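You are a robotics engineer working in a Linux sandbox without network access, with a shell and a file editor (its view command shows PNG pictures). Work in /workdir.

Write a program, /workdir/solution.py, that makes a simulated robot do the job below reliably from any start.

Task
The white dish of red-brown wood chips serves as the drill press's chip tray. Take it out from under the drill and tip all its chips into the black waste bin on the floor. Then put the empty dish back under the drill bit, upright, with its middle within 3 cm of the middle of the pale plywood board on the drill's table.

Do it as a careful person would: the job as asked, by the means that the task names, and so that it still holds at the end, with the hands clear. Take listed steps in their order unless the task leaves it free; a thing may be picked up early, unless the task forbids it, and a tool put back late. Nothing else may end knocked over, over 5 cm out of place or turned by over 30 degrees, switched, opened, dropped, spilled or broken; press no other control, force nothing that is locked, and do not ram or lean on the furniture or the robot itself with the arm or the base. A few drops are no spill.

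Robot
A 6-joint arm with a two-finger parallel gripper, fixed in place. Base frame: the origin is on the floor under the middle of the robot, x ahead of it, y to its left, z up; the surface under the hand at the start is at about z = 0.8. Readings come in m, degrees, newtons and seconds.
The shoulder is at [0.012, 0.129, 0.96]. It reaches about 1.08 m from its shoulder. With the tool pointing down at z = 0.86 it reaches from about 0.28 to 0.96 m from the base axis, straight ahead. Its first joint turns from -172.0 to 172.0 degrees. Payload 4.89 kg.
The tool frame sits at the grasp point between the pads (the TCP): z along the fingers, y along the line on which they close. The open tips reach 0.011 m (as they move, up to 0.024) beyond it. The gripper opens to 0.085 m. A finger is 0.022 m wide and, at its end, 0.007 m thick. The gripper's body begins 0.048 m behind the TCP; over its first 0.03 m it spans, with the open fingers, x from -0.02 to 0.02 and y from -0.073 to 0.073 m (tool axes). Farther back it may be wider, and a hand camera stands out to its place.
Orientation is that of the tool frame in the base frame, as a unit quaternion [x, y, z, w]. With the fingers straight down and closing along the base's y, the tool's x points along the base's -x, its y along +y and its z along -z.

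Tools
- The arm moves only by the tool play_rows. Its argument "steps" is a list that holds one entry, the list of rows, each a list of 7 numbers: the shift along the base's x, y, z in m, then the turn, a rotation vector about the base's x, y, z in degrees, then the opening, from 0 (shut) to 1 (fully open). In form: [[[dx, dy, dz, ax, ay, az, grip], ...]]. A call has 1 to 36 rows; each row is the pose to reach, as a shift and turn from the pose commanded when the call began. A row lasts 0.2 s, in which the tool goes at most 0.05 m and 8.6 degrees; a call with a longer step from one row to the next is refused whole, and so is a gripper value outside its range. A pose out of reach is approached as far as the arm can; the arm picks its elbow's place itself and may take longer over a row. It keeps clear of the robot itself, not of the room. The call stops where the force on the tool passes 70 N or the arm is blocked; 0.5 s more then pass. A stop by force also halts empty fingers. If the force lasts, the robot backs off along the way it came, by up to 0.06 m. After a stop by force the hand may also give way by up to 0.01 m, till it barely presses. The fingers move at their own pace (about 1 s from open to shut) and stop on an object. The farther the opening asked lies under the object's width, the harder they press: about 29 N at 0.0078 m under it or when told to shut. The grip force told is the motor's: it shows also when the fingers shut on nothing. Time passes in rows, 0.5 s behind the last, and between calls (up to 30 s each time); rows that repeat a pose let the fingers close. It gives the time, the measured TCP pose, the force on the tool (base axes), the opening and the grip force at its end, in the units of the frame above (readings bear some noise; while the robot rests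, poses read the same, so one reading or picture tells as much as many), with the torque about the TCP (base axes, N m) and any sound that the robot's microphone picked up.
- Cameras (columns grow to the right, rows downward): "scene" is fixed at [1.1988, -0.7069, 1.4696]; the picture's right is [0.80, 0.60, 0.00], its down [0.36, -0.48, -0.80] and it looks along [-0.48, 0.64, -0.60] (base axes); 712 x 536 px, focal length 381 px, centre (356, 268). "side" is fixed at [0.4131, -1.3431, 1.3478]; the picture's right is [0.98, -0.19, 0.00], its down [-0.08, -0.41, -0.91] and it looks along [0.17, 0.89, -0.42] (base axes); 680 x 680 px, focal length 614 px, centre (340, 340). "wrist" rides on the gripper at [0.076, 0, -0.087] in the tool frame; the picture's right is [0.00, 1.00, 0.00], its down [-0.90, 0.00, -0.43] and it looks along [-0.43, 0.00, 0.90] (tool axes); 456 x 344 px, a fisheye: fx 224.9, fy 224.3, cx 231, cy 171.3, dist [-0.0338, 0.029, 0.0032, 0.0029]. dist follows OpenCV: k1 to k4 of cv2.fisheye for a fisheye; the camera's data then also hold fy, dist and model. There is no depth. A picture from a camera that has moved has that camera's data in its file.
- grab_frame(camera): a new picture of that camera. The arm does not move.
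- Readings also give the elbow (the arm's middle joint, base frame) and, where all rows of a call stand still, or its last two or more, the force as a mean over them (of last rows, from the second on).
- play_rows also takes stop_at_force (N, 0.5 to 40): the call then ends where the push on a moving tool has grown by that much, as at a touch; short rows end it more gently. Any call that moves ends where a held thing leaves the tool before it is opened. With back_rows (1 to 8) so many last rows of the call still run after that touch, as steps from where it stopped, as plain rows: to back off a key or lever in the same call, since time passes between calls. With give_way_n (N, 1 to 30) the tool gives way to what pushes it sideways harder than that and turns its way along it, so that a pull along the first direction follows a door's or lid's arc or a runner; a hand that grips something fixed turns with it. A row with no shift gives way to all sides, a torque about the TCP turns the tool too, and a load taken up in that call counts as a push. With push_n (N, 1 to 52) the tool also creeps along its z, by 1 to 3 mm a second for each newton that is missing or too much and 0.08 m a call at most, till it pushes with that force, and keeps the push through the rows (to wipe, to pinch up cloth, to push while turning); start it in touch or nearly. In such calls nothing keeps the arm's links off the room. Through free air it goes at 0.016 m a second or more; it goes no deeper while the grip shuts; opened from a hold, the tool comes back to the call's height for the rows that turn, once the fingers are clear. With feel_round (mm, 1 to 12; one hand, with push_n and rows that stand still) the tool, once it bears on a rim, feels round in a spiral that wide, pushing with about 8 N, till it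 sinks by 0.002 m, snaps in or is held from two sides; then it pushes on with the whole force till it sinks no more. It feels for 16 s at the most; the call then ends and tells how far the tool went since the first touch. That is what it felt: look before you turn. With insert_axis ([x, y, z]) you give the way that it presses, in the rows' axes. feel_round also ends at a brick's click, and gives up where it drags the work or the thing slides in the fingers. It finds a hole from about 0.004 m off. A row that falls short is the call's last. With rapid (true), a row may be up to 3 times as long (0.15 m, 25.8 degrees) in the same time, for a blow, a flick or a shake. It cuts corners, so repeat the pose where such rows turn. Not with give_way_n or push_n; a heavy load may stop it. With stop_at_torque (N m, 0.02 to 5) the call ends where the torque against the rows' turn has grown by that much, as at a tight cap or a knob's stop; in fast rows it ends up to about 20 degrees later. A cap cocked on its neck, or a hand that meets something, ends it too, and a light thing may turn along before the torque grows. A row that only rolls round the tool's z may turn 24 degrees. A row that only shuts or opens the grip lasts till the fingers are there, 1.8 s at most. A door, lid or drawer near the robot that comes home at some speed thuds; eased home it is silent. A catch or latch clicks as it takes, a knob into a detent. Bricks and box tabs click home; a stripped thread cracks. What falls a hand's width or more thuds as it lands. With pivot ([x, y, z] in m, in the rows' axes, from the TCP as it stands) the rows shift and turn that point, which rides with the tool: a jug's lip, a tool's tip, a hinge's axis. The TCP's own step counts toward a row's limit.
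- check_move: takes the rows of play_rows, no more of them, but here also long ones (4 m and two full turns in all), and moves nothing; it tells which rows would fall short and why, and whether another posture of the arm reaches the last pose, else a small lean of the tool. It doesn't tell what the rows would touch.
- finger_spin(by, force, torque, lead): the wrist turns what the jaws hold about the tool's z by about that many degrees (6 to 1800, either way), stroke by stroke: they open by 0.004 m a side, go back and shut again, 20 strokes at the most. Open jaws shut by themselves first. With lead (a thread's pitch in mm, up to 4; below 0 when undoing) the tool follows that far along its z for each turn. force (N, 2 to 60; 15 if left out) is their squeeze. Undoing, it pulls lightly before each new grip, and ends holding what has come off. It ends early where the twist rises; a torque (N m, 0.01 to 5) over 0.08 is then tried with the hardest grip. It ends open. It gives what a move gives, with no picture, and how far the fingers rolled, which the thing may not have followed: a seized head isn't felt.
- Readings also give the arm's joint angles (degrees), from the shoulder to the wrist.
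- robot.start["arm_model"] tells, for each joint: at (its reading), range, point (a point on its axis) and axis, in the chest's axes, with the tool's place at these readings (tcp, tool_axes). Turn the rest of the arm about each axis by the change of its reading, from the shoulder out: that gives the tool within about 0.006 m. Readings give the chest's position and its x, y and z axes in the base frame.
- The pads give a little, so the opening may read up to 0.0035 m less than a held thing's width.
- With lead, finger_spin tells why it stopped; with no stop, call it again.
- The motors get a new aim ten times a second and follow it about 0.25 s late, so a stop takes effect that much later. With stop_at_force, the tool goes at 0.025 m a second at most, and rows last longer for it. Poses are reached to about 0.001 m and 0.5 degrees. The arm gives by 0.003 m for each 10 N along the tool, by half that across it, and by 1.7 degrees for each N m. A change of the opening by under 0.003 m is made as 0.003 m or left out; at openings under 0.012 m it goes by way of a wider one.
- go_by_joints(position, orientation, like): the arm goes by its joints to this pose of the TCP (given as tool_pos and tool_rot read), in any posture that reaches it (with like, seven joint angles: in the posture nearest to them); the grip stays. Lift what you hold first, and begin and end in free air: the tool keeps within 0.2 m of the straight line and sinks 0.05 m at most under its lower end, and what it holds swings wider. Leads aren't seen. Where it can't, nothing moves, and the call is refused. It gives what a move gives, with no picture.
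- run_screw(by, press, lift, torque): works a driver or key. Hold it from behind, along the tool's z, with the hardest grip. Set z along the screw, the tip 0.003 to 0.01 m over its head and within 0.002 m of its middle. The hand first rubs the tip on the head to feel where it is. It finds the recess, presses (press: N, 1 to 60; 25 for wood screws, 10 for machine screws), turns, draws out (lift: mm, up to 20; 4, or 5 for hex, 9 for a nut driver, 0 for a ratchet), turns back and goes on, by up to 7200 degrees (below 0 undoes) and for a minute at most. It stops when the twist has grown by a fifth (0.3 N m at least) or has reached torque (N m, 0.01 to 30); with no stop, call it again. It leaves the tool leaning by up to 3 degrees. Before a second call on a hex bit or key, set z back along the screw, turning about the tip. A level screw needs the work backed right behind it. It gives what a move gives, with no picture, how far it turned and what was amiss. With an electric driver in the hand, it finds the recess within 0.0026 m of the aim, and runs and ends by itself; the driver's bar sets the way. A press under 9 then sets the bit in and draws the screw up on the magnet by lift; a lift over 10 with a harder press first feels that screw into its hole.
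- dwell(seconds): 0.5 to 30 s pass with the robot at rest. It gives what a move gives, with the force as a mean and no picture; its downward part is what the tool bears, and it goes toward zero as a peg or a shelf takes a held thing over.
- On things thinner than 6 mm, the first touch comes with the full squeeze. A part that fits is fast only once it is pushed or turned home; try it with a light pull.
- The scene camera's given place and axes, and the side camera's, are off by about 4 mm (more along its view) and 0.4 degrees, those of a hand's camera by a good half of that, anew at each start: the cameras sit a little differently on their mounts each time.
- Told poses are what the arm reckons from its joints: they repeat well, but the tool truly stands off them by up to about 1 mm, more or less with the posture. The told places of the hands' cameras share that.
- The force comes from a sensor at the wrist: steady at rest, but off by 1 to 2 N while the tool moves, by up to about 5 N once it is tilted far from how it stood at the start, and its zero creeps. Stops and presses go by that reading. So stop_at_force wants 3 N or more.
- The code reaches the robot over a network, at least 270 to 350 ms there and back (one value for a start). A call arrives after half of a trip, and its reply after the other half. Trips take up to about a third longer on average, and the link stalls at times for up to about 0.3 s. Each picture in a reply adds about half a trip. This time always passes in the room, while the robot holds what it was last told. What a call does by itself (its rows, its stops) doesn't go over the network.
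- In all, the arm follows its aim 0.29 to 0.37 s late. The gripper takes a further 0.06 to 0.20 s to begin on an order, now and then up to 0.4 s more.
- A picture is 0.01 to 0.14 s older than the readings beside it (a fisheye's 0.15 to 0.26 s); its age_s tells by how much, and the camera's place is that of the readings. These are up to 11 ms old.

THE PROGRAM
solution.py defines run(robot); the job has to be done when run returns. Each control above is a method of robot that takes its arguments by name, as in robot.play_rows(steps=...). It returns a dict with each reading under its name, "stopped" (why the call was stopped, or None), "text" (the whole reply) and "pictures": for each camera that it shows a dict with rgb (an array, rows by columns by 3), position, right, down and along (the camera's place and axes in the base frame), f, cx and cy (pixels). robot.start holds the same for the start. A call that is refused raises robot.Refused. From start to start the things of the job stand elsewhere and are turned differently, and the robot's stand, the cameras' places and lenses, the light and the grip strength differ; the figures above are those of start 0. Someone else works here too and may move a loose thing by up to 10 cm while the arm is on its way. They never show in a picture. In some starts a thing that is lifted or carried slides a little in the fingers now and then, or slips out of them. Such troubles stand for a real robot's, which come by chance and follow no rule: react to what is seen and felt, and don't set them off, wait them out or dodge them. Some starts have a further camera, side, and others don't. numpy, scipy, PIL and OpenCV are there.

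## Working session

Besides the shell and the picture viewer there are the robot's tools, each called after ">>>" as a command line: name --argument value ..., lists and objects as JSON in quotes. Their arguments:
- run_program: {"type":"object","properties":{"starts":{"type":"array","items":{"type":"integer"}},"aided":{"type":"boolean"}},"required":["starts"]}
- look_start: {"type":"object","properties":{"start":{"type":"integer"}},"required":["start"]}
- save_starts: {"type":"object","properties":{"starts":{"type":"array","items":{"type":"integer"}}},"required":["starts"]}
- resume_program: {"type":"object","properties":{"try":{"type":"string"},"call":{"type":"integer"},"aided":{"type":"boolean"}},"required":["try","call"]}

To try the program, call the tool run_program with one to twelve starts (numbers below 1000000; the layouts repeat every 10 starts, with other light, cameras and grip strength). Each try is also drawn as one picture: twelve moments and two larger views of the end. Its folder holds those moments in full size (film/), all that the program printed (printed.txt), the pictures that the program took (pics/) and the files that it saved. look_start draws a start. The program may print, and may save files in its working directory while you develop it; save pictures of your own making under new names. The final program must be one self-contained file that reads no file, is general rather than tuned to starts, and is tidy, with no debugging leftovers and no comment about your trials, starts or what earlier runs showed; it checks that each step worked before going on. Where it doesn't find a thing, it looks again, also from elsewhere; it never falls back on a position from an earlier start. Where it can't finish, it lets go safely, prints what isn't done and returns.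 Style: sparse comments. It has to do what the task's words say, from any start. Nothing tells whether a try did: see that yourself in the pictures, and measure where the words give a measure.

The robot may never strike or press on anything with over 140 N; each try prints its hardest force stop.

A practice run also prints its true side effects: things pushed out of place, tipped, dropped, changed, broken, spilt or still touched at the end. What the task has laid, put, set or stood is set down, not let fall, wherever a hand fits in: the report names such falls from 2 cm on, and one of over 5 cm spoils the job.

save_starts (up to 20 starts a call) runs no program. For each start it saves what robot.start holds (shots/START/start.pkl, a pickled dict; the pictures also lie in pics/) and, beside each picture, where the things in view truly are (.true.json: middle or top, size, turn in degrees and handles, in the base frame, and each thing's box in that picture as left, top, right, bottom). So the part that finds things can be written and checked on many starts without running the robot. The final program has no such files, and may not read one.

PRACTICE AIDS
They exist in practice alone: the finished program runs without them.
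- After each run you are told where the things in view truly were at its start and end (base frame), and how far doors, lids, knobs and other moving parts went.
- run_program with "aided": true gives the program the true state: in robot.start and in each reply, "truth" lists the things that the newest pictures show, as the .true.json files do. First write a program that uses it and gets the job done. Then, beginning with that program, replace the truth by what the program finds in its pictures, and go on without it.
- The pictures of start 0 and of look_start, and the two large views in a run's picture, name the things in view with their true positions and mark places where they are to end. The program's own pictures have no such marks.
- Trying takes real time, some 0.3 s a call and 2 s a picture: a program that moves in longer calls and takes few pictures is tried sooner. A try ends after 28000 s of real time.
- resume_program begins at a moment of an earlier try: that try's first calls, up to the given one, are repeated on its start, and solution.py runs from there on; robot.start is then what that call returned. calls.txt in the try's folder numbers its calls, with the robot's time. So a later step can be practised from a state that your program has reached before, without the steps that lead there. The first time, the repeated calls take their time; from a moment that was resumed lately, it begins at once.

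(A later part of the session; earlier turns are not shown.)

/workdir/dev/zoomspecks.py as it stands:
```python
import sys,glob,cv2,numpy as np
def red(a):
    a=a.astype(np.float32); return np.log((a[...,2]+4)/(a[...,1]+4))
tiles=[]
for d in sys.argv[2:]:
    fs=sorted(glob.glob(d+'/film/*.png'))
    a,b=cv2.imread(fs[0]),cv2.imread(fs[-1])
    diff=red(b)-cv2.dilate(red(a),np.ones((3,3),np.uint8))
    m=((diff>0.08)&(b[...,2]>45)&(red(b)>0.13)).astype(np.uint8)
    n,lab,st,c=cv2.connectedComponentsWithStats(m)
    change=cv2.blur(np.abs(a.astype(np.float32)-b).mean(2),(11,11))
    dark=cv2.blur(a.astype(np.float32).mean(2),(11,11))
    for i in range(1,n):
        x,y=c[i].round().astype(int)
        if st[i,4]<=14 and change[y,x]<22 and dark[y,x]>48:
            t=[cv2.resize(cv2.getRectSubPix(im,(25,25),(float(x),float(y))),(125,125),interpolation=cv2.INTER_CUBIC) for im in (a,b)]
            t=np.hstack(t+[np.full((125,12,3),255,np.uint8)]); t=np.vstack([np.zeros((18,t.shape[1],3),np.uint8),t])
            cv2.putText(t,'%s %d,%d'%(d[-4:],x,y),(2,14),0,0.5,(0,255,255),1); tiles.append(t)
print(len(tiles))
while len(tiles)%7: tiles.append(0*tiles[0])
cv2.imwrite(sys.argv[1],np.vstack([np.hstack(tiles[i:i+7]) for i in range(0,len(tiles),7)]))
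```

>>> run_program --starts '[6640,6641,6642,6643,6644,6645,6646,6647,6648,6649]'

```text
start 6640: the program ran to its end; ended at 238 s after 100 calls; force stops 0; side effects: none; picture: runs/042_start6640/film.png
truly, at the start (base frame, m): oil dish middle [0.564, 0.591, 0.999], turned -45.0 degrees; waste bin middle [0.758, -0.217, 0.175], turned -62.0 degrees; plywood backer board top [0.619, 0.478, 0.982], turned -45.0 degrees; drill press switch middle [0.572, 0.441, 1.332], turned to -25.0 degrees (shut -25.0, open 25.0); drill chuck middle [0.636, 0.495, 1.181], turned to 0.0 degrees (shut 0.0, open 360.0); drill quill middle [0.636, 0.495, 1.289], slid to 0.0 (shut 0.0, open 0.06)
truly, at the end (base frame, m): oil dish middle [0.619, 0.478, 0.999], turned 10.0 degrees; waste bin middle [0.758, -0.217, 0.175], turned -62.0 degrees; plywood backer board top [0.619, 0.478, 0.982], turned -45.0 degrees; drill chuck middle [0.636, 0.495, 1.181], turned to 0.0 degrees (shut 0.0, open 360.0); drill press switch middle [0.572, 0.441, 1.332], turned to -25.0 degrees (shut -25.0, open 25.0); quill lock lever middle [0.575, 0.541, 1.28], turned to 70.0 degrees (shut 0.0, open 70.0); drill quill middle [0.636, 0.495, 1.289], slid to 0.0 (shut 0.0, open 0.06); plywood board middle [0.62, 0.477, 0.978], turned -45.0 degrees; grip mat middle [0.636, 0.474, 0.972], its own corners [[0.397, 0.525, 0.972], [0.681, 0.241, 0.972], [0.837, 0.38, 0.972], [0.608, 0.736, 0.972]], 100% lying open; drill press table middle [0.637, 0.487, 0.954], slid to 0.0 (shut 0.0, open 0.04); feed handle middle [0.747, 0.456, 1.327], turned to 0.0 degrees (shut 0.0, open 170.0)
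truly, parts that move: drill press switch turns from -25 (shut) to 25 (open) degrees: -25 at the start, -25 to -25 on the way, -25 at the end; drill chuck turns from 0 (shut) to 360 (open) degrees: 0 at the start, 0 to 0 on the way, 0 at the end; drill quill slides from 0 (shut) to 60 (open) mm: 0 at the start, 0 to 0 on the way, 0 at the end; quill lock lever turns from 0 (shut) to 70 (open) degrees: 70 at the start, 70 to 70 on the way, 70 at the end; feed handle turns from 0 (shut) to 170 (open) degrees: 0 at the start, 0 to 0 on the way, 0 at the end; drill press table slides from 0 (shut) to 40 (open) mm: 0 at the start, 0 to 0 on the way, 0 at the end; table crank turns from 0 (shut) to 1800 (open) degrees: 0 at the start, 0 to 0 on the way, 0 at the end; support roller turns from 0 (shut) to 360 (open) degrees: -0 at the start, -0 to -0 on the way, -0 at the end
   [98] strays_seen 0 [0.6186, 0.4768, 0.9803]
END t=237 calls 100

start 6641: the program ran to its end; ended at 301 s after 134 calls; force stops 0; side effects: none; picture: runs/042_start6641/film.png
truly, at the start (base frame, m): oil dish middle [0.021, 0.698, 0.999], turned 0.0 degrees; waste bin middle [0.836, 0.269, 0.175], turned -111.0 degrees; plywood backer board top [0.05, 0.726, 0.982], turned 0.0 degrees; drill press switch middle [0.043, 0.667, 1.332], turned to -25.0 degrees (shut -25.0, open 25.0); drill quill middle [0.05, 0.75, 1.289], slid to 0.0 (shut 0.0, open 0.06); quill lock lever middle [-0.026, 0.739, 1.28], turned to 70.0 degrees (shut 0.0, open 70.0); drill chuck middle [0.05, 0.75, 1.181], turned to 0.0 degrees (shut 0.0, open 360.0); feed handle middle [0.156, 0.8, 1.327], turned to 0.0 degrees (shut 0.0, open 170.0)
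truly, at the end (base frame, m): oil dish middle [0.053, 0.734, 0.999], turned 42.0 degrees; waste bin middle [0.836, 0.269, 0.175], turned -111.0 degrees; plywood backer board top [0.05, 0.726, 0.982], turned 0.0 degrees; drill chuck middle [0.05, 0.75, 1.181], turned to 0.0 degrees (shut 0.0, open 360.0); drill press switch middle [0.043, 0.667, 1.332], turned to -25.0 degrees (shut -25.0, open 25.0); quill lock lever middle [-0.026, 0.739, 1.28], turned to 70.0 degrees (shut 0.0, open 70.0); drill quill middle [0.05, 0.75, 1.289], slid to 0.0 (shut 0.0, open 0.06); plywood board middle [0.052, 0.725, 0.978], turned 0.0 degrees; grip mat middle [0.065, 0.735, 0.972], its own corners [[-0.14, 0.602, 0.972], [0.261, 0.602, 0.972], [0.273, 0.81, 0.972], [-0.14, 0.9, 0.972]], 100% lying open; drill press table middle [0.056, 0.745, 0.954], slid to 0.0 (shut 0.0, open 0.04); feed handle middle [0.156, 0.8, 1.327], turned to 0.0 degrees (shut 0.0, open 170.0)
truly, parts that move: drill press switch turns from -25 (shut) to 25 (open) degrees: -25 at the start, -25 to -25 on the way, -25 at the end; drill quill slides from 0 (shut) to 60 (open) mm: 0 at the start, 0 to 0 on the way, 0 at the end; quill lock lever turns from 0 (shut) to 70 (open) degrees: 70 at the start, 70 to 70 on the way, 70 at the end; drill chuck turns from 0 (shut) to 360 (open) degrees: 0 at the start, 0 to 0 on the way, 0 at the end; feed handle turns from 0 (shut) to 170 (open) degrees: 0 at the start, 0 to 0 on the way, 0 at the end; drill press table slides from 0 (shut) to 40 (open) mm: 0 at the start, 0 to 0 on the way, 0 at the end; table crank turns from 0 (shut) to 1800 (open) degrees: 0 at the start, 0 to 0 on the way, 0 at the end; support roller turns from 0 (shut) to 360 (open) degrees: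 -0 at the start, -0 to -0 on the way, -0 at the end
   [132] strays_seen 0 [0.0523, 0.7348, 0.9816]
END t=300 calls 134

start 6642: the program ran to its end; ended at 204 s after 81 calls; force stops 0; side effects: none; picture: runs/042_start6642/film.png
truly, at the start (base frame, m): oil dish middle [0.768, 0.447, 0.999], turned 52.0 degrees; waste bin middle [0.81, -0.181, 0.175], turned -146.0 degrees; plywood backer board top [0.726, 0.514, 0.982], turned -45.0 degrees
truly, at the end (base frame, m): oil dish middle [0.733, 0.518, 0.999], turned 97.0 degrees; waste bin middle [0.81, -0.181, 0.175], turned -146.0 degrees; plywood backer board top [0.726, 0.515, 0.982], turned -45.0 degrees; drill chuck middle [0.742, 0.531, 1.181], turned to 0.0 degrees (shut 0.0, open 360.0); drill press switch middle [0.678, 0.477, 1.332], turned to -25.0 degrees (shut -25.0, open 25.0); quill lock lever middle [0.681, 0.576, 1.28], turned to 70.0 degrees (shut 0.0, open 70.0); drill quill middle [0.742, 0.531, 1.289], slid to 0.0 (shut 0.0, open 0.06); plywood board middle [0.727, 0.514, 0.978], turned -45.0 degrees; grip mat middle [0.742, 0.509, 0.972], its own corners [[0.503, 0.56, 0.972], [0.787, 0.277, 0.972], [0.943, 0.415, 0.972], [0.714, 0.771, 0.972]], 100% lying open; drill press table middle [0.743, 0.522, 0.954], slid to 0.0 (shut 0.0, open 0.04); feed handle middle [0.853, 0.491, 1.327], turned to 0.0 degrees (shut 0.0, open 170.0)
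truly, parts that move: drill press switch turns from -25 (shut) to 25 (open) degrees: -25 at the start, -25 to -25 on the way, -25 at the end; quill lock lever turns from 0 (shut) to 70 (open) degrees: 70 at the start, 70 to 70 on the way, 70 at the end; drill quill slides from 0 (shut) to 60 (open) mm: 0 at the start, 0 to 0 on the way, 0 at the end; drill chuck turns from 0 (shut) to 360 (open) degrees: 0 at the start, 0 to 0 on the way, 0 at the end; feed handle turns from 0 (shut) to 170 (open) degrees: 0 at the start, 0 to 0 on the way, 0 at the end; drill press table slides from 0 (shut) to 40 (open) mm: 0 at the start, 0 to 0 on the way, 0 at the end; support roller turns from 0 (shut) to 360 (open) degrees: -0 at the start, -0 to -0 on the way, -0 at the end; table crank turns from 0 (shut) to 1800 (open) degrees: 0 at the start, 0 to 0 on the way, 0 at the end
   [79] strays_seen 0 [0.7353, 0.5182, 0.98]
END t=203 calls 81

start 6643: the program ran to its end; ended at 221 s after 91 calls; force stops 0; side effects: none; picture: runs/042_start6643/film.png
truly, at the start (base frame, m): oil dish middle [0.68, 0.572, 0.999], turned -102.0 degrees; waste bin middle [0.734, -0.341, 0.175], turned -66.0 degrees; plywood backer board top [0.725, 0.514, 0.982], turned -45.0 degrees; drill press switch middle [0.678, 0.477, 1.332], turned to -25.0 degrees (shut -25.0, open 25.0); drill chuck middle [0.742, 0.531, 1.181], turned to 0.0 degrees (shut 0.0, open 360.0); drill quill middle [0.742, 0.531, 1.289], slid to 0.0 (shut 0.0, open 0.06)
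truly, at the end (base frame, m): oil dish middle [0.725, 0.512, 0.999], turned -58.0 degrees; waste bin middle [0.734, -0.341, 0.175], turned -66.0 degrees; plywood backer board top [0.725, 0.513, 0.982], turned -45.0 degrees; drill chuck middle [0.742, 0.531, 1.181], turned to 0.0 degrees (shut 0.0, open 360.0); drill press switch middle [0.678, 0.477, 1.332], turned to -25.0 degrees (shut -25.0, open 25.0); quill lock lever middle [0.681, 0.576, 1.28], turned to 70.0 degrees (shut 0.0, open 70.0); drill quill middle [0.742, 0.531, 1.289], slid to 0.0 (shut 0.0, open 0.06); plywood board middle [0.726, 0.512, 0.978], turned -45.0 degrees; grip mat middle [0.742, 0.509, 0.972], its own corners [[0.503, 0.56, 0.972], [0.787, 0.277, 0.972], [0.943, 0.415, 0.972], [0.714, 0.771, 0.972]], 100% lying open; drill press table middle [0.743, 0.522, 0.954], slid to 0.0 (shut 0.0, open 0.04); feed handle middle [0.853, 0.491, 1.327], turned to 0.0 degrees (shut 0.0, open 170.0)
truly, parts that move: drill press switch turns from -25 (shut) to 25 (open) degrees: -25 at the start, -25 to -25 on the way, -25 at the end; drill chuck turns from 0 (shut) to 360 (open) degrees: 0 at the start, 0 to 0 on the way, 0 at the end; drill quill slides from 0 (shut) to 60 (open) mm: 0 at the start, 0 to 0 on the way, 0 at the end; quill lock lever turns from 0 (shut) to 70 (open) degrees: 70 at the start, 70 to 70 on the way, 70 at the end; feed handle turns from 0 (shut) to 170 (open) degrees: 0 at the start, 0 to 0 on the way, 0 at the end; drill press table slides from 0 (shut) to 40 (open) mm: 0 at the start, 0 to 0 on the way, 0 at the end; table crank turns from 0 (shut) to 1800 (open) degrees: 0 at the start, 0 to 0 on the way, 0 at the end; support roller turns from 0 (shut) to 360 (open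) degrees: -0 at the start, -0 to -0 on the way, -0 at the end
   [89] strays_seen 0 [0.726, 0.5101, 0.9807]
END t=220 calls 91

start 6644: the program ran to its end; ended at 249 s after 110 calls; force stops 0; side effects: none; picture: runs/042_start6644/film.png
truly, at the start (base frame, m): oil dish middle [0.615, 0.442, 0.999], turned 133.0 degrees; waste bin middle [0.621, -0.387, 0.175], turned 123.0 degrees; plywood backer board top [0.62, 0.478, 0.982], turned -45.0 degrees; drill press switch middle [0.572, 0.441, 1.332], turned to -25.0 degrees (shut -25.0, open 25.0); quill lock lever middle [0.575, 0.54, 1.28], turned to 70.0 degrees (shut 0.0, open 70.0); drill quill middle [0.636, 0.495, 1.289], slid to 0.0 (shut 0.0, open 0.06)
truly, at the end (base frame, m): oil dish middle [0.626, 0.48, 0.999], turned 176.0 degrees; waste bin middle [0.621, -0.387, 0.175], turned 123.0 degrees; plywood backer board top [0.621, 0.478, 0.982], turned -45.0 degrees; drill chuck middle [0.636, 0.495, 1.181], turned to 0.0 degrees (shut 0.0, open 360.0); drill press switch middle [0.572, 0.441, 1.332], turned to -25.0 degrees (shut -25.0, open 25.0); quill lock lever middle [0.575, 0.54, 1.28], turned to 70.0 degrees (shut 0.0, open 70.0); drill quill middle [0.636, 0.495, 1.289], slid to 0.0 (shut 0.0, open 0.06); plywood board middle [0.621, 0.477, 0.978], turned -45.0 degrees; grip mat middle [0.637, 0.473, 0.972], its own corners [[0.397, 0.525, 0.972], [0.681, 0.241, 0.972], [0.837, 0.38, 0.972], [0.608, 0.735, 0.972]], 100% lying open; drill press table middle [0.637, 0.487, 0.954], slid to 0.0 (shut 0.0, open 0.04); feed handle middle [0.747, 0.455, 1.327], turned to 0.0 degrees (shut 0.0, open 170.0)
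truly, parts that move: drill press switch turns from -25 (shut) to 25 (open) degrees: -25 at the start, -25 to -25 on the way, -25 at the end; quill lock lever turns from 0 (shut) to 70 (open) degrees: 70 at the start, 70 to 70 on the way, 70 at the end; drill quill slides from 0 (shut) to 60 (open) mm: 0 at the start, 0 to 0 on the way, 0 at the end; drill chuck turns from 0 (shut) to 360 (open) degrees: 0 at the start, 0 to 0 on the way, 0 at the end; feed handle turns from 0 (shut) to 170 (open) degrees: 0 at the start, 0 to 0 on the way, 0 at the end; drill press table slides from 0 (shut) to 40 (open) mm: 0 at the start, 0 to 0 on the way, 0 at the end; support roller turns from 0 (shut) to 360 (open) degrees: -0 at the start, -0 to -0 on the way, -0 at the end; table crank turns from 0 (shut) to 1800 (open) degrees: 0 at the start, 0 to 0 on the way, 0 at the end
   [108] strays_seen 0 [0.6282, 0.481, 0.9832]
END t=249 calls 110

start 6645: the program ran to its end; ended at 321 s after 127 calls; force stops 0; side effects: none; picture: runs/042_start6645/film.png
truly, at the start (base frame, m): oil dish middle [0.644, 0.639, 0.999], turned 64.0 degrees; waste bin middle [0.762, -0.106, 0.175], turned -102.0 degrees; plywood backer board top [0.69, 0.549, 0.982], turned -45.0 degrees
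truly, at the end (base frame, m): oil dish middle [0.691, 0.55, 0.999], turned 146.0 degrees; waste bin middle [0.762, -0.106, 0.175], turned -102.0 degrees; plywood backer board top [0.689, 0.548, 0.982], turned -45.0 degrees; drill chuck middle [0.707, 0.566, 1.181], turned to 0.0 degrees (shut 0.0, open 360.0); drill press switch middle [0.643, 0.512, 1.332], turned to -25.0 degrees (shut -25.0, open 25.0); quill lock lever middle [0.645, 0.611, 1.28], turned to 70.0 degrees (shut 0.0, open 70.0); drill quill middle [0.707, 0.566, 1.289], slid to 0.0 (shut 0.0, open 0.06); plywood board middle [0.69, 0.547, 0.978], turned -45.0 degrees; grip mat middle [0.707, 0.544, 0.972], its own corners [[0.468, 0.596, 0.972], [0.751, 0.312, 0.972], [0.907, 0.451, 0.972], [0.678, 0.806, 0.972]], 100% lying open; drill press table middle [0.708, 0.558, 0.954], slid to 0.0 (shut 0.0, open 0.04); feed handle middle [0.817, 0.526, 1.327], turned to 0.0 degrees (shut 0.0, open 170.0)
truly, parts that move: drill press switch turns from -25 (shut) to 25 (open) degrees: -25 at the start, -25 to -25 on the way, -25 at the end; quill lock lever turns from 0 (shut) to 70 (open) degrees: 70 at the start, 70 to 70 on the way, 70 at the end; drill chuck turns from 0 (shut) to 360 (open) degrees: 0 at the start, 0 to 0 on the way, 0 at the end; drill quill slides from 0 (shut) to 60 (open) mm: 0 at the start, 0 to 0 on the way, 0 at the end; feed handle turns from 0 (shut) to 170 (open) degrees: 0 at the start, 0 to 0 on the way, 0 at the end; drill press table slides from 0 (shut) to 40 (open) mm: 0 at the start, 0 to 0 on the way, 0 at the end; table crank turns from 0 (shut) to 1800 (open) degrees: 0 at the start, 0 to 0 on the way, 0 at the end; support roller turns from 0 (shut) to 360 (open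) degrees: -0 at the start, -0 to -0 on the way, -0 at the end
   [81] strays_seen 48 [0.6939, 0.5491, 0.9816]
   [125] strays_seen 0 [0.6931, 0.5504, 0.9816]
END t=321 calls 127

start 6646: the program ran to its end; ended at 200 s after 83 calls; force stops 0; side effects: none; picture: runs/042_start6646/film.png
truly, at the start (base frame, m): oil dish middle [0.702, 0.474, 0.999], turned -84.0 degrees; waste bin middle [0.61, -0.323, 0.175], turned -5.0 degrees; plywood backer board top [0.655, 0.513, 0.982], turned -45.0 degrees; drill press switch middle [0.608, 0.476, 1.332], turned to -25.0 degrees (shut -25.0, open 25.0)
truly, at the end (base frame, m): oil dish middle [0.656, 0.515, 0.999], turned -38.0 degrees; waste bin middle [0.61, -0.323, 0.175], turned -5.0 degrees; plywood backer board top [0.654, 0.513, 0.982], turned -45.0 degrees; drill chuck middle [0.672, 0.53, 1.181], turned to 0.0 degrees (shut 0.0, open 360.0); drill press switch middle [0.608, 0.476, 1.332], turned to -25.0 degrees (shut -25.0, open 25.0); quill lock lever middle [0.61, 0.576, 1.28], turned to 70.0 degrees (shut 0.0, open 70.0); drill quill middle [0.672, 0.53, 1.289], slid to 0.0 (shut 0.0, open 0.06); plywood board middle [0.655, 0.512, 0.978], turned -45.0 degrees; grip mat middle [0.672, 0.509, 0.972], its own corners [[0.433, 0.56, 0.972], [0.716, 0.277, 0.972], [0.872, 0.415, 0.972], [0.643, 0.771, 0.972]], 100% lying open; drill press table middle [0.673, 0.522, 0.954], slid to 0.0 (shut 0.0, open 0.04); feed handle middle [0.782, 0.491, 1.327], turned to 0.0 degrees (shut 0.0, open 170.0)
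truly, parts that move: drill press switch turns from -25 (shut) to 25 (open) degrees: -25 at the start, -25 to -25 on the way, -25 at the end; quill lock lever turns from 0 (shut) to 70 (open) degrees: 70 at the start, 70 to 70 on the way, 70 at the end; drill chuck turns from 0 (shut) to 360 (open) degrees: 0 at the start, 0 to 0 on the way, 0 at the end; drill quill slides from 0 (shut) to 60 (open) mm: 0 at the start, 0 to 0 on the way, 0 at the end; drill press table slides from 0 (shut) to 40 (open) mm: 0 at the start, 0 to 0 on the way, 0 at the end; feed handle turns from 0 (shut) to 170 (open) degrees: 0 at the start, 0 to 0 on the way, 0 at the end; support roller turns from 0 (shut) to 360 (open) degrees: -0 at the start, -0 to -0 on the way, -0 at the end; table crank turns from 0 (shut) to 1800 (open) degrees: 0 at the start, 0 to 0 on the way, 0 at the end
   [81] strays_seen 0 [0.6554, 0.5144, 0.9815]
END t=199 calls 83

start 6647: the program ran to its end; ended at 213 s after 89 calls; force stops 0; side effects: none; picture: runs/042_start6647/film.png
truly, at the start (base frame, m): oil dish middle [0.654, 0.568, 0.999], turned -135.0 degrees; waste bin middle [0.665, -0.124, 0.175], turned 160.0 degrees; plywood backer board top [0.69, 0.478, 0.982], turned -45.0 degrees; drill press switch middle [0.643, 0.441, 1.332], turned to -25.0 degrees (shut -25.0, open 25.0); quill lock lever middle [0.646, 0.54, 1.28], turned to 70.0 degrees (shut 0.0, open 70.0); drill chuck middle [0.707, 0.495, 1.181], turned to 0.0 degrees (shut 0.0, open 360.0); drill quill middle [0.707, 0.495, 1.289], slid to 0.0 (shut 0.0, open 0.06); plywood board middle [0.691, 0.477, 0.978], turned -45.0 degrees
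truly, at the end (base frame, m): oil dish middle [0.702, 0.479, 0.999], turned -81.0 degrees; waste bin middle [0.665, -0.124, 0.175], turned 160.0 degrees; plywood backer board top [0.692, 0.479, 0.982], turned -45.0 degrees; drill chuck middle [0.707, 0.495, 1.181], turned to 0.0 degrees (shut 0.0, open 360.0); drill press switch middle [0.643, 0.441, 1.332], turned to -25.0 degrees (shut -25.0, open 25.0); quill lock lever middle [0.646, 0.54, 1.28], turned to 70.0 degrees (shut 0.0, open 70.0); drill quill middle [0.707, 0.495, 1.289], slid to 0.0 (shut 0.0, open 0.06); plywood board middle [0.693, 0.478, 0.978], turned -45.0 degrees; grip mat middle [0.707, 0.473, 0.972], its own corners [[0.468, 0.525, 0.972], [0.752, 0.241, 0.972], [0.908, 0.38, 0.972], [0.679, 0.735, 0.972]], 100% lying open; drill press table middle [0.708, 0.487, 0.954], slid to 0.0 (shut 0.0, open 0.04); feed handle middle [0.817, 0.455, 1.327], turned to 0.0 degrees (shut 0.0, open 170.0)
truly, parts that move: drill press switch turns from -25 (shut) to 25 (open) degrees: -25 at the start, -25 to -25 on the way, -25 at the end; quill lock lever turns from 0 (shut) to 70 (open) degrees: 70 at the start, 70 to 70 on the way, 70 at the end; drill chuck turns from 0 (shut) to 360 (open) degrees: 0 at the start, 0 to 0 on the way, 0 at the end; drill quill slides from 0 (shut) to 60 (open) mm: 0 at the start, 0 to 0 on the way, 0 at the end; feed handle turns from 0 (shut) to 170 (open) degrees: 0 at the start, 0 to 0 on the way, 0 at the end; drill press table slides from 0 (shut) to 40 (open) mm: 0 at the start, 0 to 0 on the way, 0 at the end; table crank turns from 0 (shut) to 1800 (open) degrees: 0 at the start, 0 to 0 on the way, 0 at the end; support roller turns from 0 (shut) to 360 (open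) degrees: -0 at the start, -0 to -0 on the way, -0 at the end
   [87] strays_seen 0 [0.701, 0.4816, 0.9817]
END t=213 calls 89

start 6648: the program ran to its end; ended at 267 s after 109 calls; force stops 0; side effects: none; picture: runs/042_start6648/film.png
truly, at the start (base frame, m): oil dish middle [0.473, 0.692, 0.999], turned -81.0 degrees; waste bin middle [0.834, -0.124, 0.175], turned -118.0 degrees; plywood backer board top [0.478, 0.69, 0.982], turned -45.0 degrees; drill press switch middle [0.431, 0.653, 1.332], turned to -25.0 degrees (shut -25.0, open 25.0); drill quill middle [0.495, 0.707, 1.289], slid to 0.0 (shut 0.0, open 0.06); drill chuck middle [0.495, 0.707, 1.181], turned to 0.0 degrees (shut 0.0, open 360.0); quill lock lever middle [0.433, 0.753, 1.28], turned to 70.0 degrees (shut 0.0, open 70.0); feed handle middle [0.605, 0.668, 1.327], turned to 0.0 degrees (shut 0.0, open 170.0)
truly, at the end (base frame, m): oil dish middle [0.485, 0.7, 0.999], turned -32.0 degrees; waste bin middle [0.834, -0.124, 0.175], turned -118.0 degrees; plywood backer board top [0.478, 0.691, 0.982], turned -45.0 degrees; drill chuck middle [0.495, 0.707, 1.181], turned to 0.0 degrees (shut 0.0, open 360.0); drill press switch middle [0.431, 0.653, 1.332], turned to -25.0 degrees (shut -25.0, open 25.0); quill lock lever middle [0.433, 0.753, 1.28], turned to 70.0 degrees (shut 0.0, open 70.0); drill quill middle [0.495, 0.707, 1.289], slid to 0.0 (shut 0.0, open 0.06); plywood board middle [0.479, 0.69, 0.978], turned -45.0 degrees; grip mat middle [0.495, 0.686, 0.972], its own corners [[0.256, 0.737, 0.972], [0.539, 0.454, 0.972], [0.695, 0.592, 0.972], [0.467, 0.948, 0.972]], 100% lying open; drill press table middle [0.495, 0.699, 0.954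], slid to 0.0 (shut 0.0, open 0.04); feed handle middle [0.605, 0.668, 1.327], turned to 0.0 degrees (shut 0.0, open 170.0)
truly, parts that move: drill press switch turns from -25 (shut) to 25 (open) degrees: -25 at the start, -25 to -25 on the way, -25 at the end; drill quill slides from 0 (shut) to 60 (open) mm: 0 at the start, 0 to 0 on the way, 0 at the end; drill chuck turns from 0 (shut) to 360 (open) degrees: 0 at the start, 0 to 0 on the way, 0 at the end; quill lock lever turns from 0 (shut) to 70 (open) degrees: 70 at the start, 70 to 70 on the way, 70 at the end; feed handle turns from 0 (shut) to 170 (open) degrees: 0 at the start, 0 to 0 on the way, 0 at the end; drill press table slides from 0 (shut) to 40 (open) mm: 0 at the start, 0 to 0 on the way, 0 at the end; table crank turns from 0 (shut) to 1800 (open) degrees: 0 at the start, 0 to 0 on the way, 0 at the end; support roller turns from 0 (shut) to 360 (open) degrees: -0 at the start, -0 to -0 on the way, -0 at the end
   [107] strays_seen 0 [0.4894, 0.7007, 0.9808]
END t=266 calls 109

start 6649: the program ran to its end; ended at 213 s after 87 calls; force stops 0; side effects: none; picture: runs/042_start6649/film.png
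truly, at the start (base frame, m): oil dish middle [0.745, 0.487, 0.999], turned -30.0 degrees; waste bin middle [0.869, -0.471, 0.175], turned -89.0 degrees; plywood backer board top [0.761, 0.478, 0.982], turned -45.0 degrees
truly, at the end (base frame, m): oil dish middle [0.766, 0.48, 0.999], turned 15.0 degrees; waste bin middle [0.869, -0.471, 0.175], turned -89.0 degrees; plywood backer board top [0.761, 0.479, 0.982], turned -45.0 degrees; drill chuck middle [0.778, 0.495, 1.181], turned to 0.0 degrees (shut 0.0, open 360.0); drill press switch middle [0.714, 0.441, 1.332], turned to -25.0 degrees (shut -25.0, open 25.0); quill lock lever middle [0.716, 0.541, 1.28], turned to 70.0 degrees (shut 0.0, open 70.0); drill quill middle [0.778, 0.495, 1.289], slid to 0.0 (shut 0.0, open 0.06); plywood board middle [0.762, 0.478, 0.978], turned -45.0 degrees; grip mat middle [0.778, 0.474, 0.972], its own corners [[0.539, 0.525, 0.972], [0.822, 0.242, 0.972], [0.978, 0.38, 0.972], [0.749, 0.736, 0.972]], 100% lying open; drill press table middle [0.778, 0.487, 0.954], slid to 0.0 (shut 0.0, open 0.04); feed handle middle [0.888, 0.456, 1.327], turned to 0.0 degrees (shut 0.0, open 170.0)
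truly, parts that move: drill press switch turns from -25 (shut) to 25 (open) degrees: -25 at the start, -25 to -25 on the way, -25 at the end; drill chuck turns from 0 (shut) to 360 (open) degrees: 0 at the start, 0 to 0 on the way, 0 at the end; quill lock lever turns from 0 (shut) to 70 (open) degrees: 70 at the start, 70 to 70 on the way, 70 at the end; drill quill slides from 0 (shut) to 60 (open) mm: 0 at the start, 0 to 0 on the way, 0 at the end; drill press table slides from 0 (shut) to 40 (open) mm: 0 at the start, 0 to 0 on the way, 0 at the end; feed handle turns from 0 (shut) to 170 (open) degrees: 0 at the start, 0 to 0 on the way, 0 at the end; table crank turns from 0 (shut) to 1800 (open) degrees: 0 at the start, 0 to 0 on the way, 0 at the end; support roller turns from 0 (shut) to 360 (open) degrees: -0 at the start, -0 to -0 on the way, -0 at the end
   [85] strays_seen 0 [0.7656, 0.4781, 0.9808]
END t=212 calls 87
```

```bash
cd /workdir && ls && cat build.sh && cat ends.py && ls runs | tail -15 && wc -l src/*.py
```

```text
build.sh
crops.py
dev
ed.py
ends.py
exp
geo.py
lib.py
mont.py
pics
runs
seqpics.py
sheet.py
shots
slides.py
solution.py
solution_v1.py
solution_v2.py
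solution_v3.py
solution_v4.py
src
src_v2
src_v4
start0
strays.sh
summ.py
t1.py
t10.py
t11.py
t12.py
t13.py
t14.py
t15.py
t16.py
t17.py
t18.py
t19.py
t2.py
t20.py
t21.py
t22.py
t23.py
t24.py
t25.py
t26.py
t3.py
t30.py
t31.py
t32.py
t33.py
t34.py
t35.py
t4.py
t5.py
t6.py
t7.py
t8.py
t9.py
t_board.py
t_plan.py
t_plan2.py
t_plan3.py
tv.py
#!/bin/bash
cd /workdir; cat src/*.py > lib.py
if [ "$1" = final ]; then cp lib.py solution.py; else cat lib.py dev/log.py > solution.py; fi
python3 -c "import solution"
from tv import *
import sys
ims=[]
for run in sorted(sum((glob.glob(f'runs/{a}') for a in sys.argv[1:]),[])):
    fs=sorted(glob.glob(f'{run}/pics/*wrist.png'))
    a=cv2.resize(cv2.imread(fs[-2])[95:255,110:290],None,fx=2.1,fy=2.1,interpolation=cv2.INTER_CUBIC)
    cv2.putText(a,run.split('start')[1],(5,22),0,.8,(0,0,255),2);ims.append(a)
tile(ims,5)
041_start4428
041_start5532
041_start5535
041_start5538
041_start5539
042_start6640
042_start6641
042_start6642
042_start6643
042_start6644
042_start6645
042_start6646
042_start6647
042_start6648
042_start6649
  138 src/a_base.py
  298 src/b_vision.py
  144 src/c_plan.py
   74 src/d_arm.py
  416 src/e_job.py
 1070 total
```

```bash
cd /workdir && sed -i 's/\[95:255,110:290\],None,fx=2.1,fy=2.1/[0:230,110:350],None,fx=1.6,fy=1.6/' ends.py && python3 ends.py '042_*' && python3 dev/zoomspecks.py pics/zs.png runs/042_start* ; grep '!!' runs/042_*/log.txt; cat src/e_job.py
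```

```text
57
runs/042_start6640/log.txt:   !! go_to_bin Regrip 
runs/042_start6640/log.txt:   !! empty Regrip 
runs/042_start6641/log.txt:   !! lift_out Regrip 
runs/042_start6641/log.txt:   !! go_to_bin Regrip 
runs/042_start6641/log.txt:   !! empty Regrip 
runs/042_start6642/log.txt:   !! empty Regrip 
runs/042_start6643/log.txt:   !! empty Regrip 
runs/042_start6644/log.txt:   !! go_to_bin Regrip 
runs/042_start6644/log.txt:   !! empty Regrip 
runs/042_start6645/log.txt:   !! empty Regrip 
runs/042_start6646/log.txt:   !! empty Regrip 
runs/042_start6647/log.txt:   !! empty Regrip 
runs/042_start6648/log.txt:   !! empty Regrip 
runs/042_start6649/log.txt:   !! empty Regrip 


# ---------------------------------------------------------------- the job

class Job:
    def __init__(self, robot):
        self.robot, self.arm, self.plan = robot, Arm(robot), Planner(robot.start)
        self.board = None
        self.bench_spot = None
        self.dish = self.facing = None
        self.hold = None
        self.slide = self.first_slide = 0.0
        self.pours = 0
        self.just_poured = False
        self.chips_left = True

    def by_board(self, along, inward, up):
        return apply(self.plan.board, np.array([[along, inward, up]]))[0]

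    @property
    def inward(self):
        return azimuth(self.plan.board[:3, 1])

    @property
    def needs_pour(self):
        return self.chips_left and self.pours < MAX_POURS

    @property
    def dish_is_home(self):
        return self.hold is None and self.dish is not None and distance(self.dish, self.board[:3]) < 0.017

    def on_bench(self, spot):
        return spot[2] < self.board[2] - BENCH_BELOW_BOARD / 2

    def way_to(self, goal):
        return self.plan.route(self.arm.pose, goal, self.hold)

    def travel(self, *goals, speed=0.2):
        """Takes the free hand to the first of the goals that the arm can reach; tells whether there was one."""
        for goal in goals:
            way = self.way_to(goal)
            if way is not None and all(self.arm.step(rows) for rows in legs(way, speed, 30.0, 5.0)):
                return True
            if way is not None and self.arm.last["stopped"]:
                raise Stopped("the arm was stopped on its way")
        return False

    # ------------------------------------------------------------ finding

    def lookouts(self, along, back, up):
        poses = [leaning(self.by_board(along - 0.025, closer - back, up), self.inward, np.radians(lean))
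                 for closer in (0, 0.03) for lean in (20, 10, 0)]
        return [T for T in poses if self.plan.room(T[None])[0] > 0.015]

    def scan_poses(self):
        return [leaning(self.plan.origin + 0.47 * heading(angle) + 0.27 * UP, angle, np.radians(8))
                for angle in np.radians([45, 85, 5, -35, -75])]

    def find_board(self):
        """Measures the board from two places; gives the nearer view."""
        _, hint = spot_board(View(self.robot.start["pictures"]["scene"]), self.plan.origin)
        stations = [[T] for T in self.scan_poses()]
        if hint is not None:
            self.plan.board = board_pose(hint)
            stations.insert(0, self.lookouts(0, 0.27, 0.25))
        for goals in stations:
            arrived = self.travel(*goals)
            self.plan.board = None
            if not arrived:
                continue
            far = self.arm.look()
            score, guess = spot_board(far, self.plan.origin)
            if score < 0.2:
                continue
            guess, agreement = fit_board([far], guess)
            self.plan.board = board_pose(guess)
            if agreement < 0.6 or not self.travel(*self.lookouts(0, 0.2, 0.17)):
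                self.plan.board = None
                continue
            near = self.arm.look()
            self.board, agreement = fit_board([far, near], guess)
            if agreement > 0.6:
                self.plan.board = board_pose(self.board)
                spots = [self.by_board(along, -0.32, -BENCH_BELOW_BOARD) for along in (0.15, 0.1, 0.05, 0)]
                self.bench_spot = next((spot for spot in spots if is_bare(far, spot)), None)
                return near
        raise Trouble("the board wasn't found")

    def fixed_views(self):
        return [View(self.arm.picture(name)) for name in self.robot.start["pictures"] if name != "wrist"]

    def find_bin(self):
        score, at = spot_bin(self.fixed_views(), self.plan.origin, 1.2)
        stations = self.scan_poses()[::-1] if self.hold is None else []
        while score < 0.25 and stations:
            if self.travel(stations.pop(0)):
                score, at = spot_bin([self.arm.look()], self.plan.origin, 1.2)
        if score < 0.25:
            raise Trouble("the bin wasn't found")
        self.plan.bin = at

    def sight_dish(self, view, near, radius):
        """Looks for the standing dish about near, and notes its place if it is there."""
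        if self.pours:
            score, at = fit_empty(view, near, radius)
        else:
            score, at = spot_chips(view, near, radius)
            if score < 0.25:
                return False
            score, at = fit_standing(view, at, 0.02)
        if score < DISH_SEEN:
            return False
        self.dish = at
        return True

    def find_dish(self):
        """Looks over the drill's table and the bench, first where the dish was last."""
        stations = [(self.by_board(along, 0, 0), self.lookouts(along, 0.2, 0.17)) for along in (0, -0.09, 0.09)]
        if self.dish is not None:
            if self.on_bench(self.dish):
                for side in (0, 120, 240):
                    facings = self.facing + np.radians(side + np.array([0, 40, -40]))
                    goals = [leaning(self.dish + 0.16 * UP - 0.1 * heading(f), f, LEAN / 2) for f in facings]
                    stations.append((self.dish, [T for T in goals if self.plan.room(T[None])[0] > 0.015]))
            stations.sort(key=lambda station: distance(station[0], self.dish))
        for near, goals in stations:
            if self.travel(*goals) and self.sight_dish(self.arm.look(), near, 0.18):
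                self.facing = azimuth(self.arm.pose[:3, 0]) + np.pi / 2
                return
        raise Trouble("the dish wasn't found")

    # ------------------------------------------------------------ gripping

    def take(self):
        """Comes up to the dish in stages, with a look after each, and grips it."""
        sidesteps = itertools.cycle(np.radians([-20, 30, -30, 20]))
        for stage in range(16):
            grip = self.plan.grip(self.dish, self.facing)
            ready = backed(grip, STANDOFF)
            off = distance(place(self.arm.pose), place(ready))
            if stage and off < 0.005:
                if self.close_on(grip):
                    return
                self.facing = azimuth(grip[:3, 2]) + next(sidesteps)
            else:
                perch = shifted(ready, 0.03 * UP - 0.05 * heading(azimuth(grip[:3, 2])))
                if not self.travel(ready if off < 0.085 else perch, speed=0.12):
                    self.find_dish()
                    continue
            view = self.arm.look()
            radii = [0.13] if self.pours else [0.02, 0.13]
            if not any(self.sight_dish(view, self.dish, radius) for radius in radii):
                self.find_dish()
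        raise Trouble("the dish couldn't be gripped")

    def close_on(self, grip):
        ready = backed(grip, STANDOFF)
        if not self.arm.feel([ready, backed(grip, BITE - 0.009)], 0.025):
            self.arm.set_opening(SLIM)
            # The board lies loose on its mat, so the outer fingertip must not reach it.
            if self.sink_to(grip if self.on_bench(self.dish) else backed(grip, OFF_BOARD)):
                self.arm.set_opening(0)
                score, slip = fit_slip(self.arm.look(), 0.0)
                if self.arm.pinching and score > HOLD_SEEN:
                    self.hold, self.slide, self.first_slide = slid_hold(slip), slip[0], np.clip(slip[0], 0, 0.007)
                    return True
            self.arm.set_opening(STRADDLE)
        self.arm.follow([ready], speed=0.04)
        return False

    def sink_to(self, grip):
        """Runs the inner pad down the wall, so that few chips get caught behind it; tells whether it got there."""
        def way_left():
            return (place(grip) - place(self.arm.pose)) @ grip[:3, 2]

        for pad_off_wall in (0.002, 0.004, 0.005):
            goal = shifted(grip, max(self.arm.last["width"] / 2 - pad_off_wall, 0) * grip[:3, 1])
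            if self.arm.feel([backed(goal, way_left()), goal], 0.008, force=5.0):
                self.arm.follow([backed(self.arm.pose, 0.0015)], speed=0.02)
            if way_left() < 0.004:
                return True
        return False

    def check_hold(self, limit):
        """Measures how the dish lies in the fingers; gives the view past it."""
        view = self.arm.look()
        score, slip = fit_slip(view, self.slide)
        if score > HOLD_SEEN:
            self.hold, self.slide = slid_hold(slip), slip[0]
        if self.slide - self.first_slide > limit:
            raise Regrip
        return View(view.camera, view.tool, self.hold)

    def held_at(self, spot, facing):
        return pose(spot, turn(UP, facing)) @ np.linalg.inv(self.hold)

    def over_table(self):
        return (place(self.arm.pose @ self.hold) - place(self.plan.board)) @ heading(self.inward) > -0.12

    def lift_out(self):
        """Lifts the dish; from the drill's table it is first drawn out low, under the bit."""
        start = self.arm.pose
        self.arm.follow([shifted(start, LIFT * UP)], speed=0.03)
        if self.over_table():
            depth = (self.dish - place(self.plan.board)) @ heading(self.inward)
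            back = heading(self.inward)
            self.arm.follow([shifted(start, LIFT * UP - max(depth + 0.05, 0) * back)], speed=0.06)
            self.check_hold(SOME_SLIDE)
            self.arm.follow([shifted(self.arm.pose, 0.04 * UP - 0.07 * back)], speed=0.08)
        else:
            self.arm.follow([shifted(start, 0.05 * UP)], speed=0.08)
        self.check_hold(SOME_SLIDE)

    def set_down(self, spot, facing):
        """Lowers the dish from just over the spot until it stands, lets go and draws the fingers out."""
        if not self.arm.feel([self.held_at(spot - 0.018 * UP, facing)], 0.008):
            raise Trouble("nothing was felt under the dish")
        standing = self.arm.pose @ self.hold
        self.dish, self.facing = np.r_[place(standing)[:2], spot[2]], azimuth(standing[:3, 0])
        self.hold = None
        self.arm.set_opening(STRADDLE)
        self.arm.follow([backed(self.arm.pose, STANDOFF - self.slide)], speed=0.04)
        # The inner pad holds some chips back during a pour, so the next grip goes elsewhere on the rim.
        if self.just_poured:
            self.just_poured = False
            self.facing = max(self.facing + np.radians([-45, 45]), key=lambda f: self.plan.grip_room(self.dish, f))

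    def rest(self):
        """Stands the dish on the bench, or on the board if that is much nearer."""
        here = self.arm.pose @ self.hold
        along = (place(here) - place(self.plan.board)) @ self.plan.board[:3, 0]
        options = [(self.by_board(np.clip(along, -0.07, 0.07), -0.035, 0), self.inward + offset)
                   for offset in np.radians([0, 30, -30])]
        if self.bench_spot is not None:
            options += [(self.bench_spot, azimuth(here[:3, 0]) + offset) for offset in np.radians(range(0, 360, 20))]

        def effort(option):
            spot, facing = option
            turning = abs(wrap(facing - azimuth(here[:3, 0])))
            return distance(spot, place(here)) + 0.05 * turning - 0.12 * self.on_bench(spot)

        for spot, facing in sorted(options, key=effort):
            roomy = self.plan.grip_room(spot, facing) > 0.012
            way = self.way_to(self.held_at(spot + 0.02 * UP, facing)) if roomy else None
            if way is not None:
                for _ in self.arm.strides(way, seconds=3):
                    self.check_hold(np.inf)
                self.set_down(spot, facing)
                return
        raise Trouble("no place to stand the dish could be reached")

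    def recover(self):
        """After the dish has slipped out: looks for it on the surface below."""
        below = place(self.arm.pose @ self.hold)
        self.facing = azimuth(self.arm.pose[:3, 2])
        on_table = self.over_table()
        self.hold = None
        self.arm.set_opening(STRADDLE)
        self.arm.follow([backed(self.arm.pose, 0.035)], speed=0.04)
        below[2] = place(self.plan.board)[2] - (0 if on_table else BENCH_BELOW_BOARD)
        if not self.sight_dish(self.arm.look(), below, 0.13):
            self.find_dish()

    # ------------------------------------------------------------ emptying

    def sight_bin(self, view):
        if distance(view.position[:2], self.plan.bin[:2]) > 0.35:
            return False
        score, at = spot_bin([view], self.plan.bin, 0.16)
        if score > BIN_SEEN:
            self.plan.bin = at
        return score > BIN_SEEN

    def go_to_bin(self):
        """Carries the dish over the bin, as the hand camera sees it; gives the poses that tip it there."""
        for _ in range(6):
            aim = self.plan.bin
            way, tip = self.plan.pour(self.arm.pose, self.hold)
            for _ in self.arm.strides(way, seconds=1.6):
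                seen = self.sight_bin(self.check_hold(SOME_SLIDE))
                if distance(self.plan.bin, aim) > 0.02:
                    break
            else:
                if seen:
                    return tip
                self.find_bin()
        raise Trouble("the bin wasn't seen under the dish")

    def tip_out(self, tip):
        self.arm.follow(tip[:10], speed=0.1, spin=25)
        self.arm.follow(tip[10:], speed=0.1, spin=15)
        self.arm.follow([shifted(tip[-1], 0.012 * (k % 2) * UP) for k in range(1, 9)], speed=0.06)
        if self.pours:
            # Single chips cling to the wall until it overhangs.
            roll = self.plan.rolling(tip, self.hold)
            self.arm.follow(roll, spin=35)
            self.arm.follow(roll[::-1], spin=35)

    def empty(self):
        tip = self.go_to_bin()
        try:
            self.tip_out(tip)
        except Stopped:
            self.plan.pour_margin += 0.02
            tip = tip[:1 + distance(place(tip), place(self.arm.pose)).argmin()]
        self.pours, self.just_poured = self.pours + 1, True
        self.arm.follow(tip[::-1], speed=0.12)
        view = self.check_hold(np.inf)
        self.chips_left = self.pours == 1 or chips_seen(View(view.camera), view.tool @ self.hold) > CHIP_SEEN
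        if self.needs_pour:
            raise Regrip

    # ------------------------------------------------------------ putting back

    def remeasure_board(self, view):
        """Looks for the board where it was, and all about."""
        span = np.arange(-0.12, 0.13, 0.01)
        about = self.board + lattice(span, span, [0.0], np.radians(np.arange(-30, 31, 6)))
        guesses = self.board, about[scored(lambda p: board_patch(view, p, 8), about).argmax()]
        board, agreement = max((fit_board([view], guess, level=True) for guess in guesses), key=lambda fit: fit[1])
        if agreement > 0.6:
            self.board = board

    def bench_is_nearer(self):
        here = place(self.arm.pose @ self.hold)
        return self.bench_spot is not None and distance(here, self.bench_spot) + 0.12 < distance(here, self.board[:3])

    def put_back(self):
        facing = self.inward
        way = self.way_to(self.held_at(self.by_board(0, -0.15, 0.05), facing))
        if way is None:
            raise Trouble("no way back to the drill")
        for _ in self.arm.strides(way, seconds=1.6):
            view = self.check_hold(SOME_SLIDE if self.bench_is_nearer() else np.inf)
        self.remeasure_board(view)
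        middle = self.board[:3]
        self.arm.follow([self.held_at(middle + LIFT * UP - 0.05 * heading(facing), facing)], speed=0.08)
        self.check_hold(MUCH_SLIDE)
        level = self.held_at(middle + LIFT * UP - 0.05 * heading(facing), facing)
        if self.arm.feel([level, shifted(level, 0.05 * heading(facing))], 0.025, force=6.0):
            self.arm.follow([level], speed=0.04)
            raise Regrip
        self.set_down(middle, facing)

    def check_empty(self):
        """Looks into the standing dish from above, since a slanted view misses the floor behind the near wall."""
        hand = leaning(np.zeros(3), self.inward, np.radians(35))
        overhead = shifted(hand, self.dish + 0.15 * UP - hand[:3, :3] @ CAMERA)
        overlooks = [shifted(overhead, -back * heading(self.inward)) for back in (0.065, 0.08, 0.095)]
        self.travel(*[T for T in overlooks if self.plan.room(T[None])[0] > 0.015], speed=0.08)
        view, standing = View(self.arm.look().camera), pose(self.dish)
        strays = strays_seen(view, standing)
        self.chips_left = len(strays) > 0 or chips_seen(view, standing) > CHIP_SEEN
        if len(strays):
            self.facing = max(self.inward + np.radians([-40, 0, 40]),
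                              key=lambda f: distance(strays, self.dish - DISH_R * heading(f)).min())

    def inspect(self):
        """Whether the dish stands empty on the middle of the board; if so, the hand is left well clear."""
        self.sight_dish(self.arm.look(), self.dish, 0.02)
        self.check_empty()
        if self.needs_pour:
            return False
        if not self.travel(*self.lookouts(0, 0.2, 0.17)):
            raise Trouble("the hand can't leave the drill")
        view = self.arm.look()
        self.remeasure_board(view)
        if not self.sight_dish(view, self.dish, 0.15):
            self.find_dish()
        return self.dish_is_home

    def work(self):
        self.arm.set_opening(STRADDLE)
        view = self.find_board()
        self.find_bin()
        self.facing = self.inward
        if not self.sight_dish(view, place(self.plan.board), 0.2):
            self.find_dish()
        for _ in range(30):
            try:
                if self.hold is not None:
                    self.rest()
                self.take()
                self.lift_out()
                if self.needs_pour:
                    self.empty()
                self.put_back()
                if self.inspect():
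                    return
            except Regrip:
                pass
            except Lost:
                self.recover()
        raise Trouble("the dish won't stay in the fingers")

    def give_up(self):
        if self.hold is not None:
            self.rest()
        if self.plan.board is not None:
            self.travel(*self.lookouts(0, 0.27, 0.25))


def run(robot):
    job = Job(robot)
    try:
        job.work()
    except (Trouble, robot.Refused) as trouble:
        print(f"Giving up: {trouble}.")
        try:
            job.give_up()
        except (Trouble, Lost, robot.Refused):
            print("The dish couldn't be stood down safely.")
    if job.chips_left:
        print("Not done: chips are left in the dish.")
    if not job.dish_is_home:
        print("Not done: the dish isn't on the middle of the board.")
```

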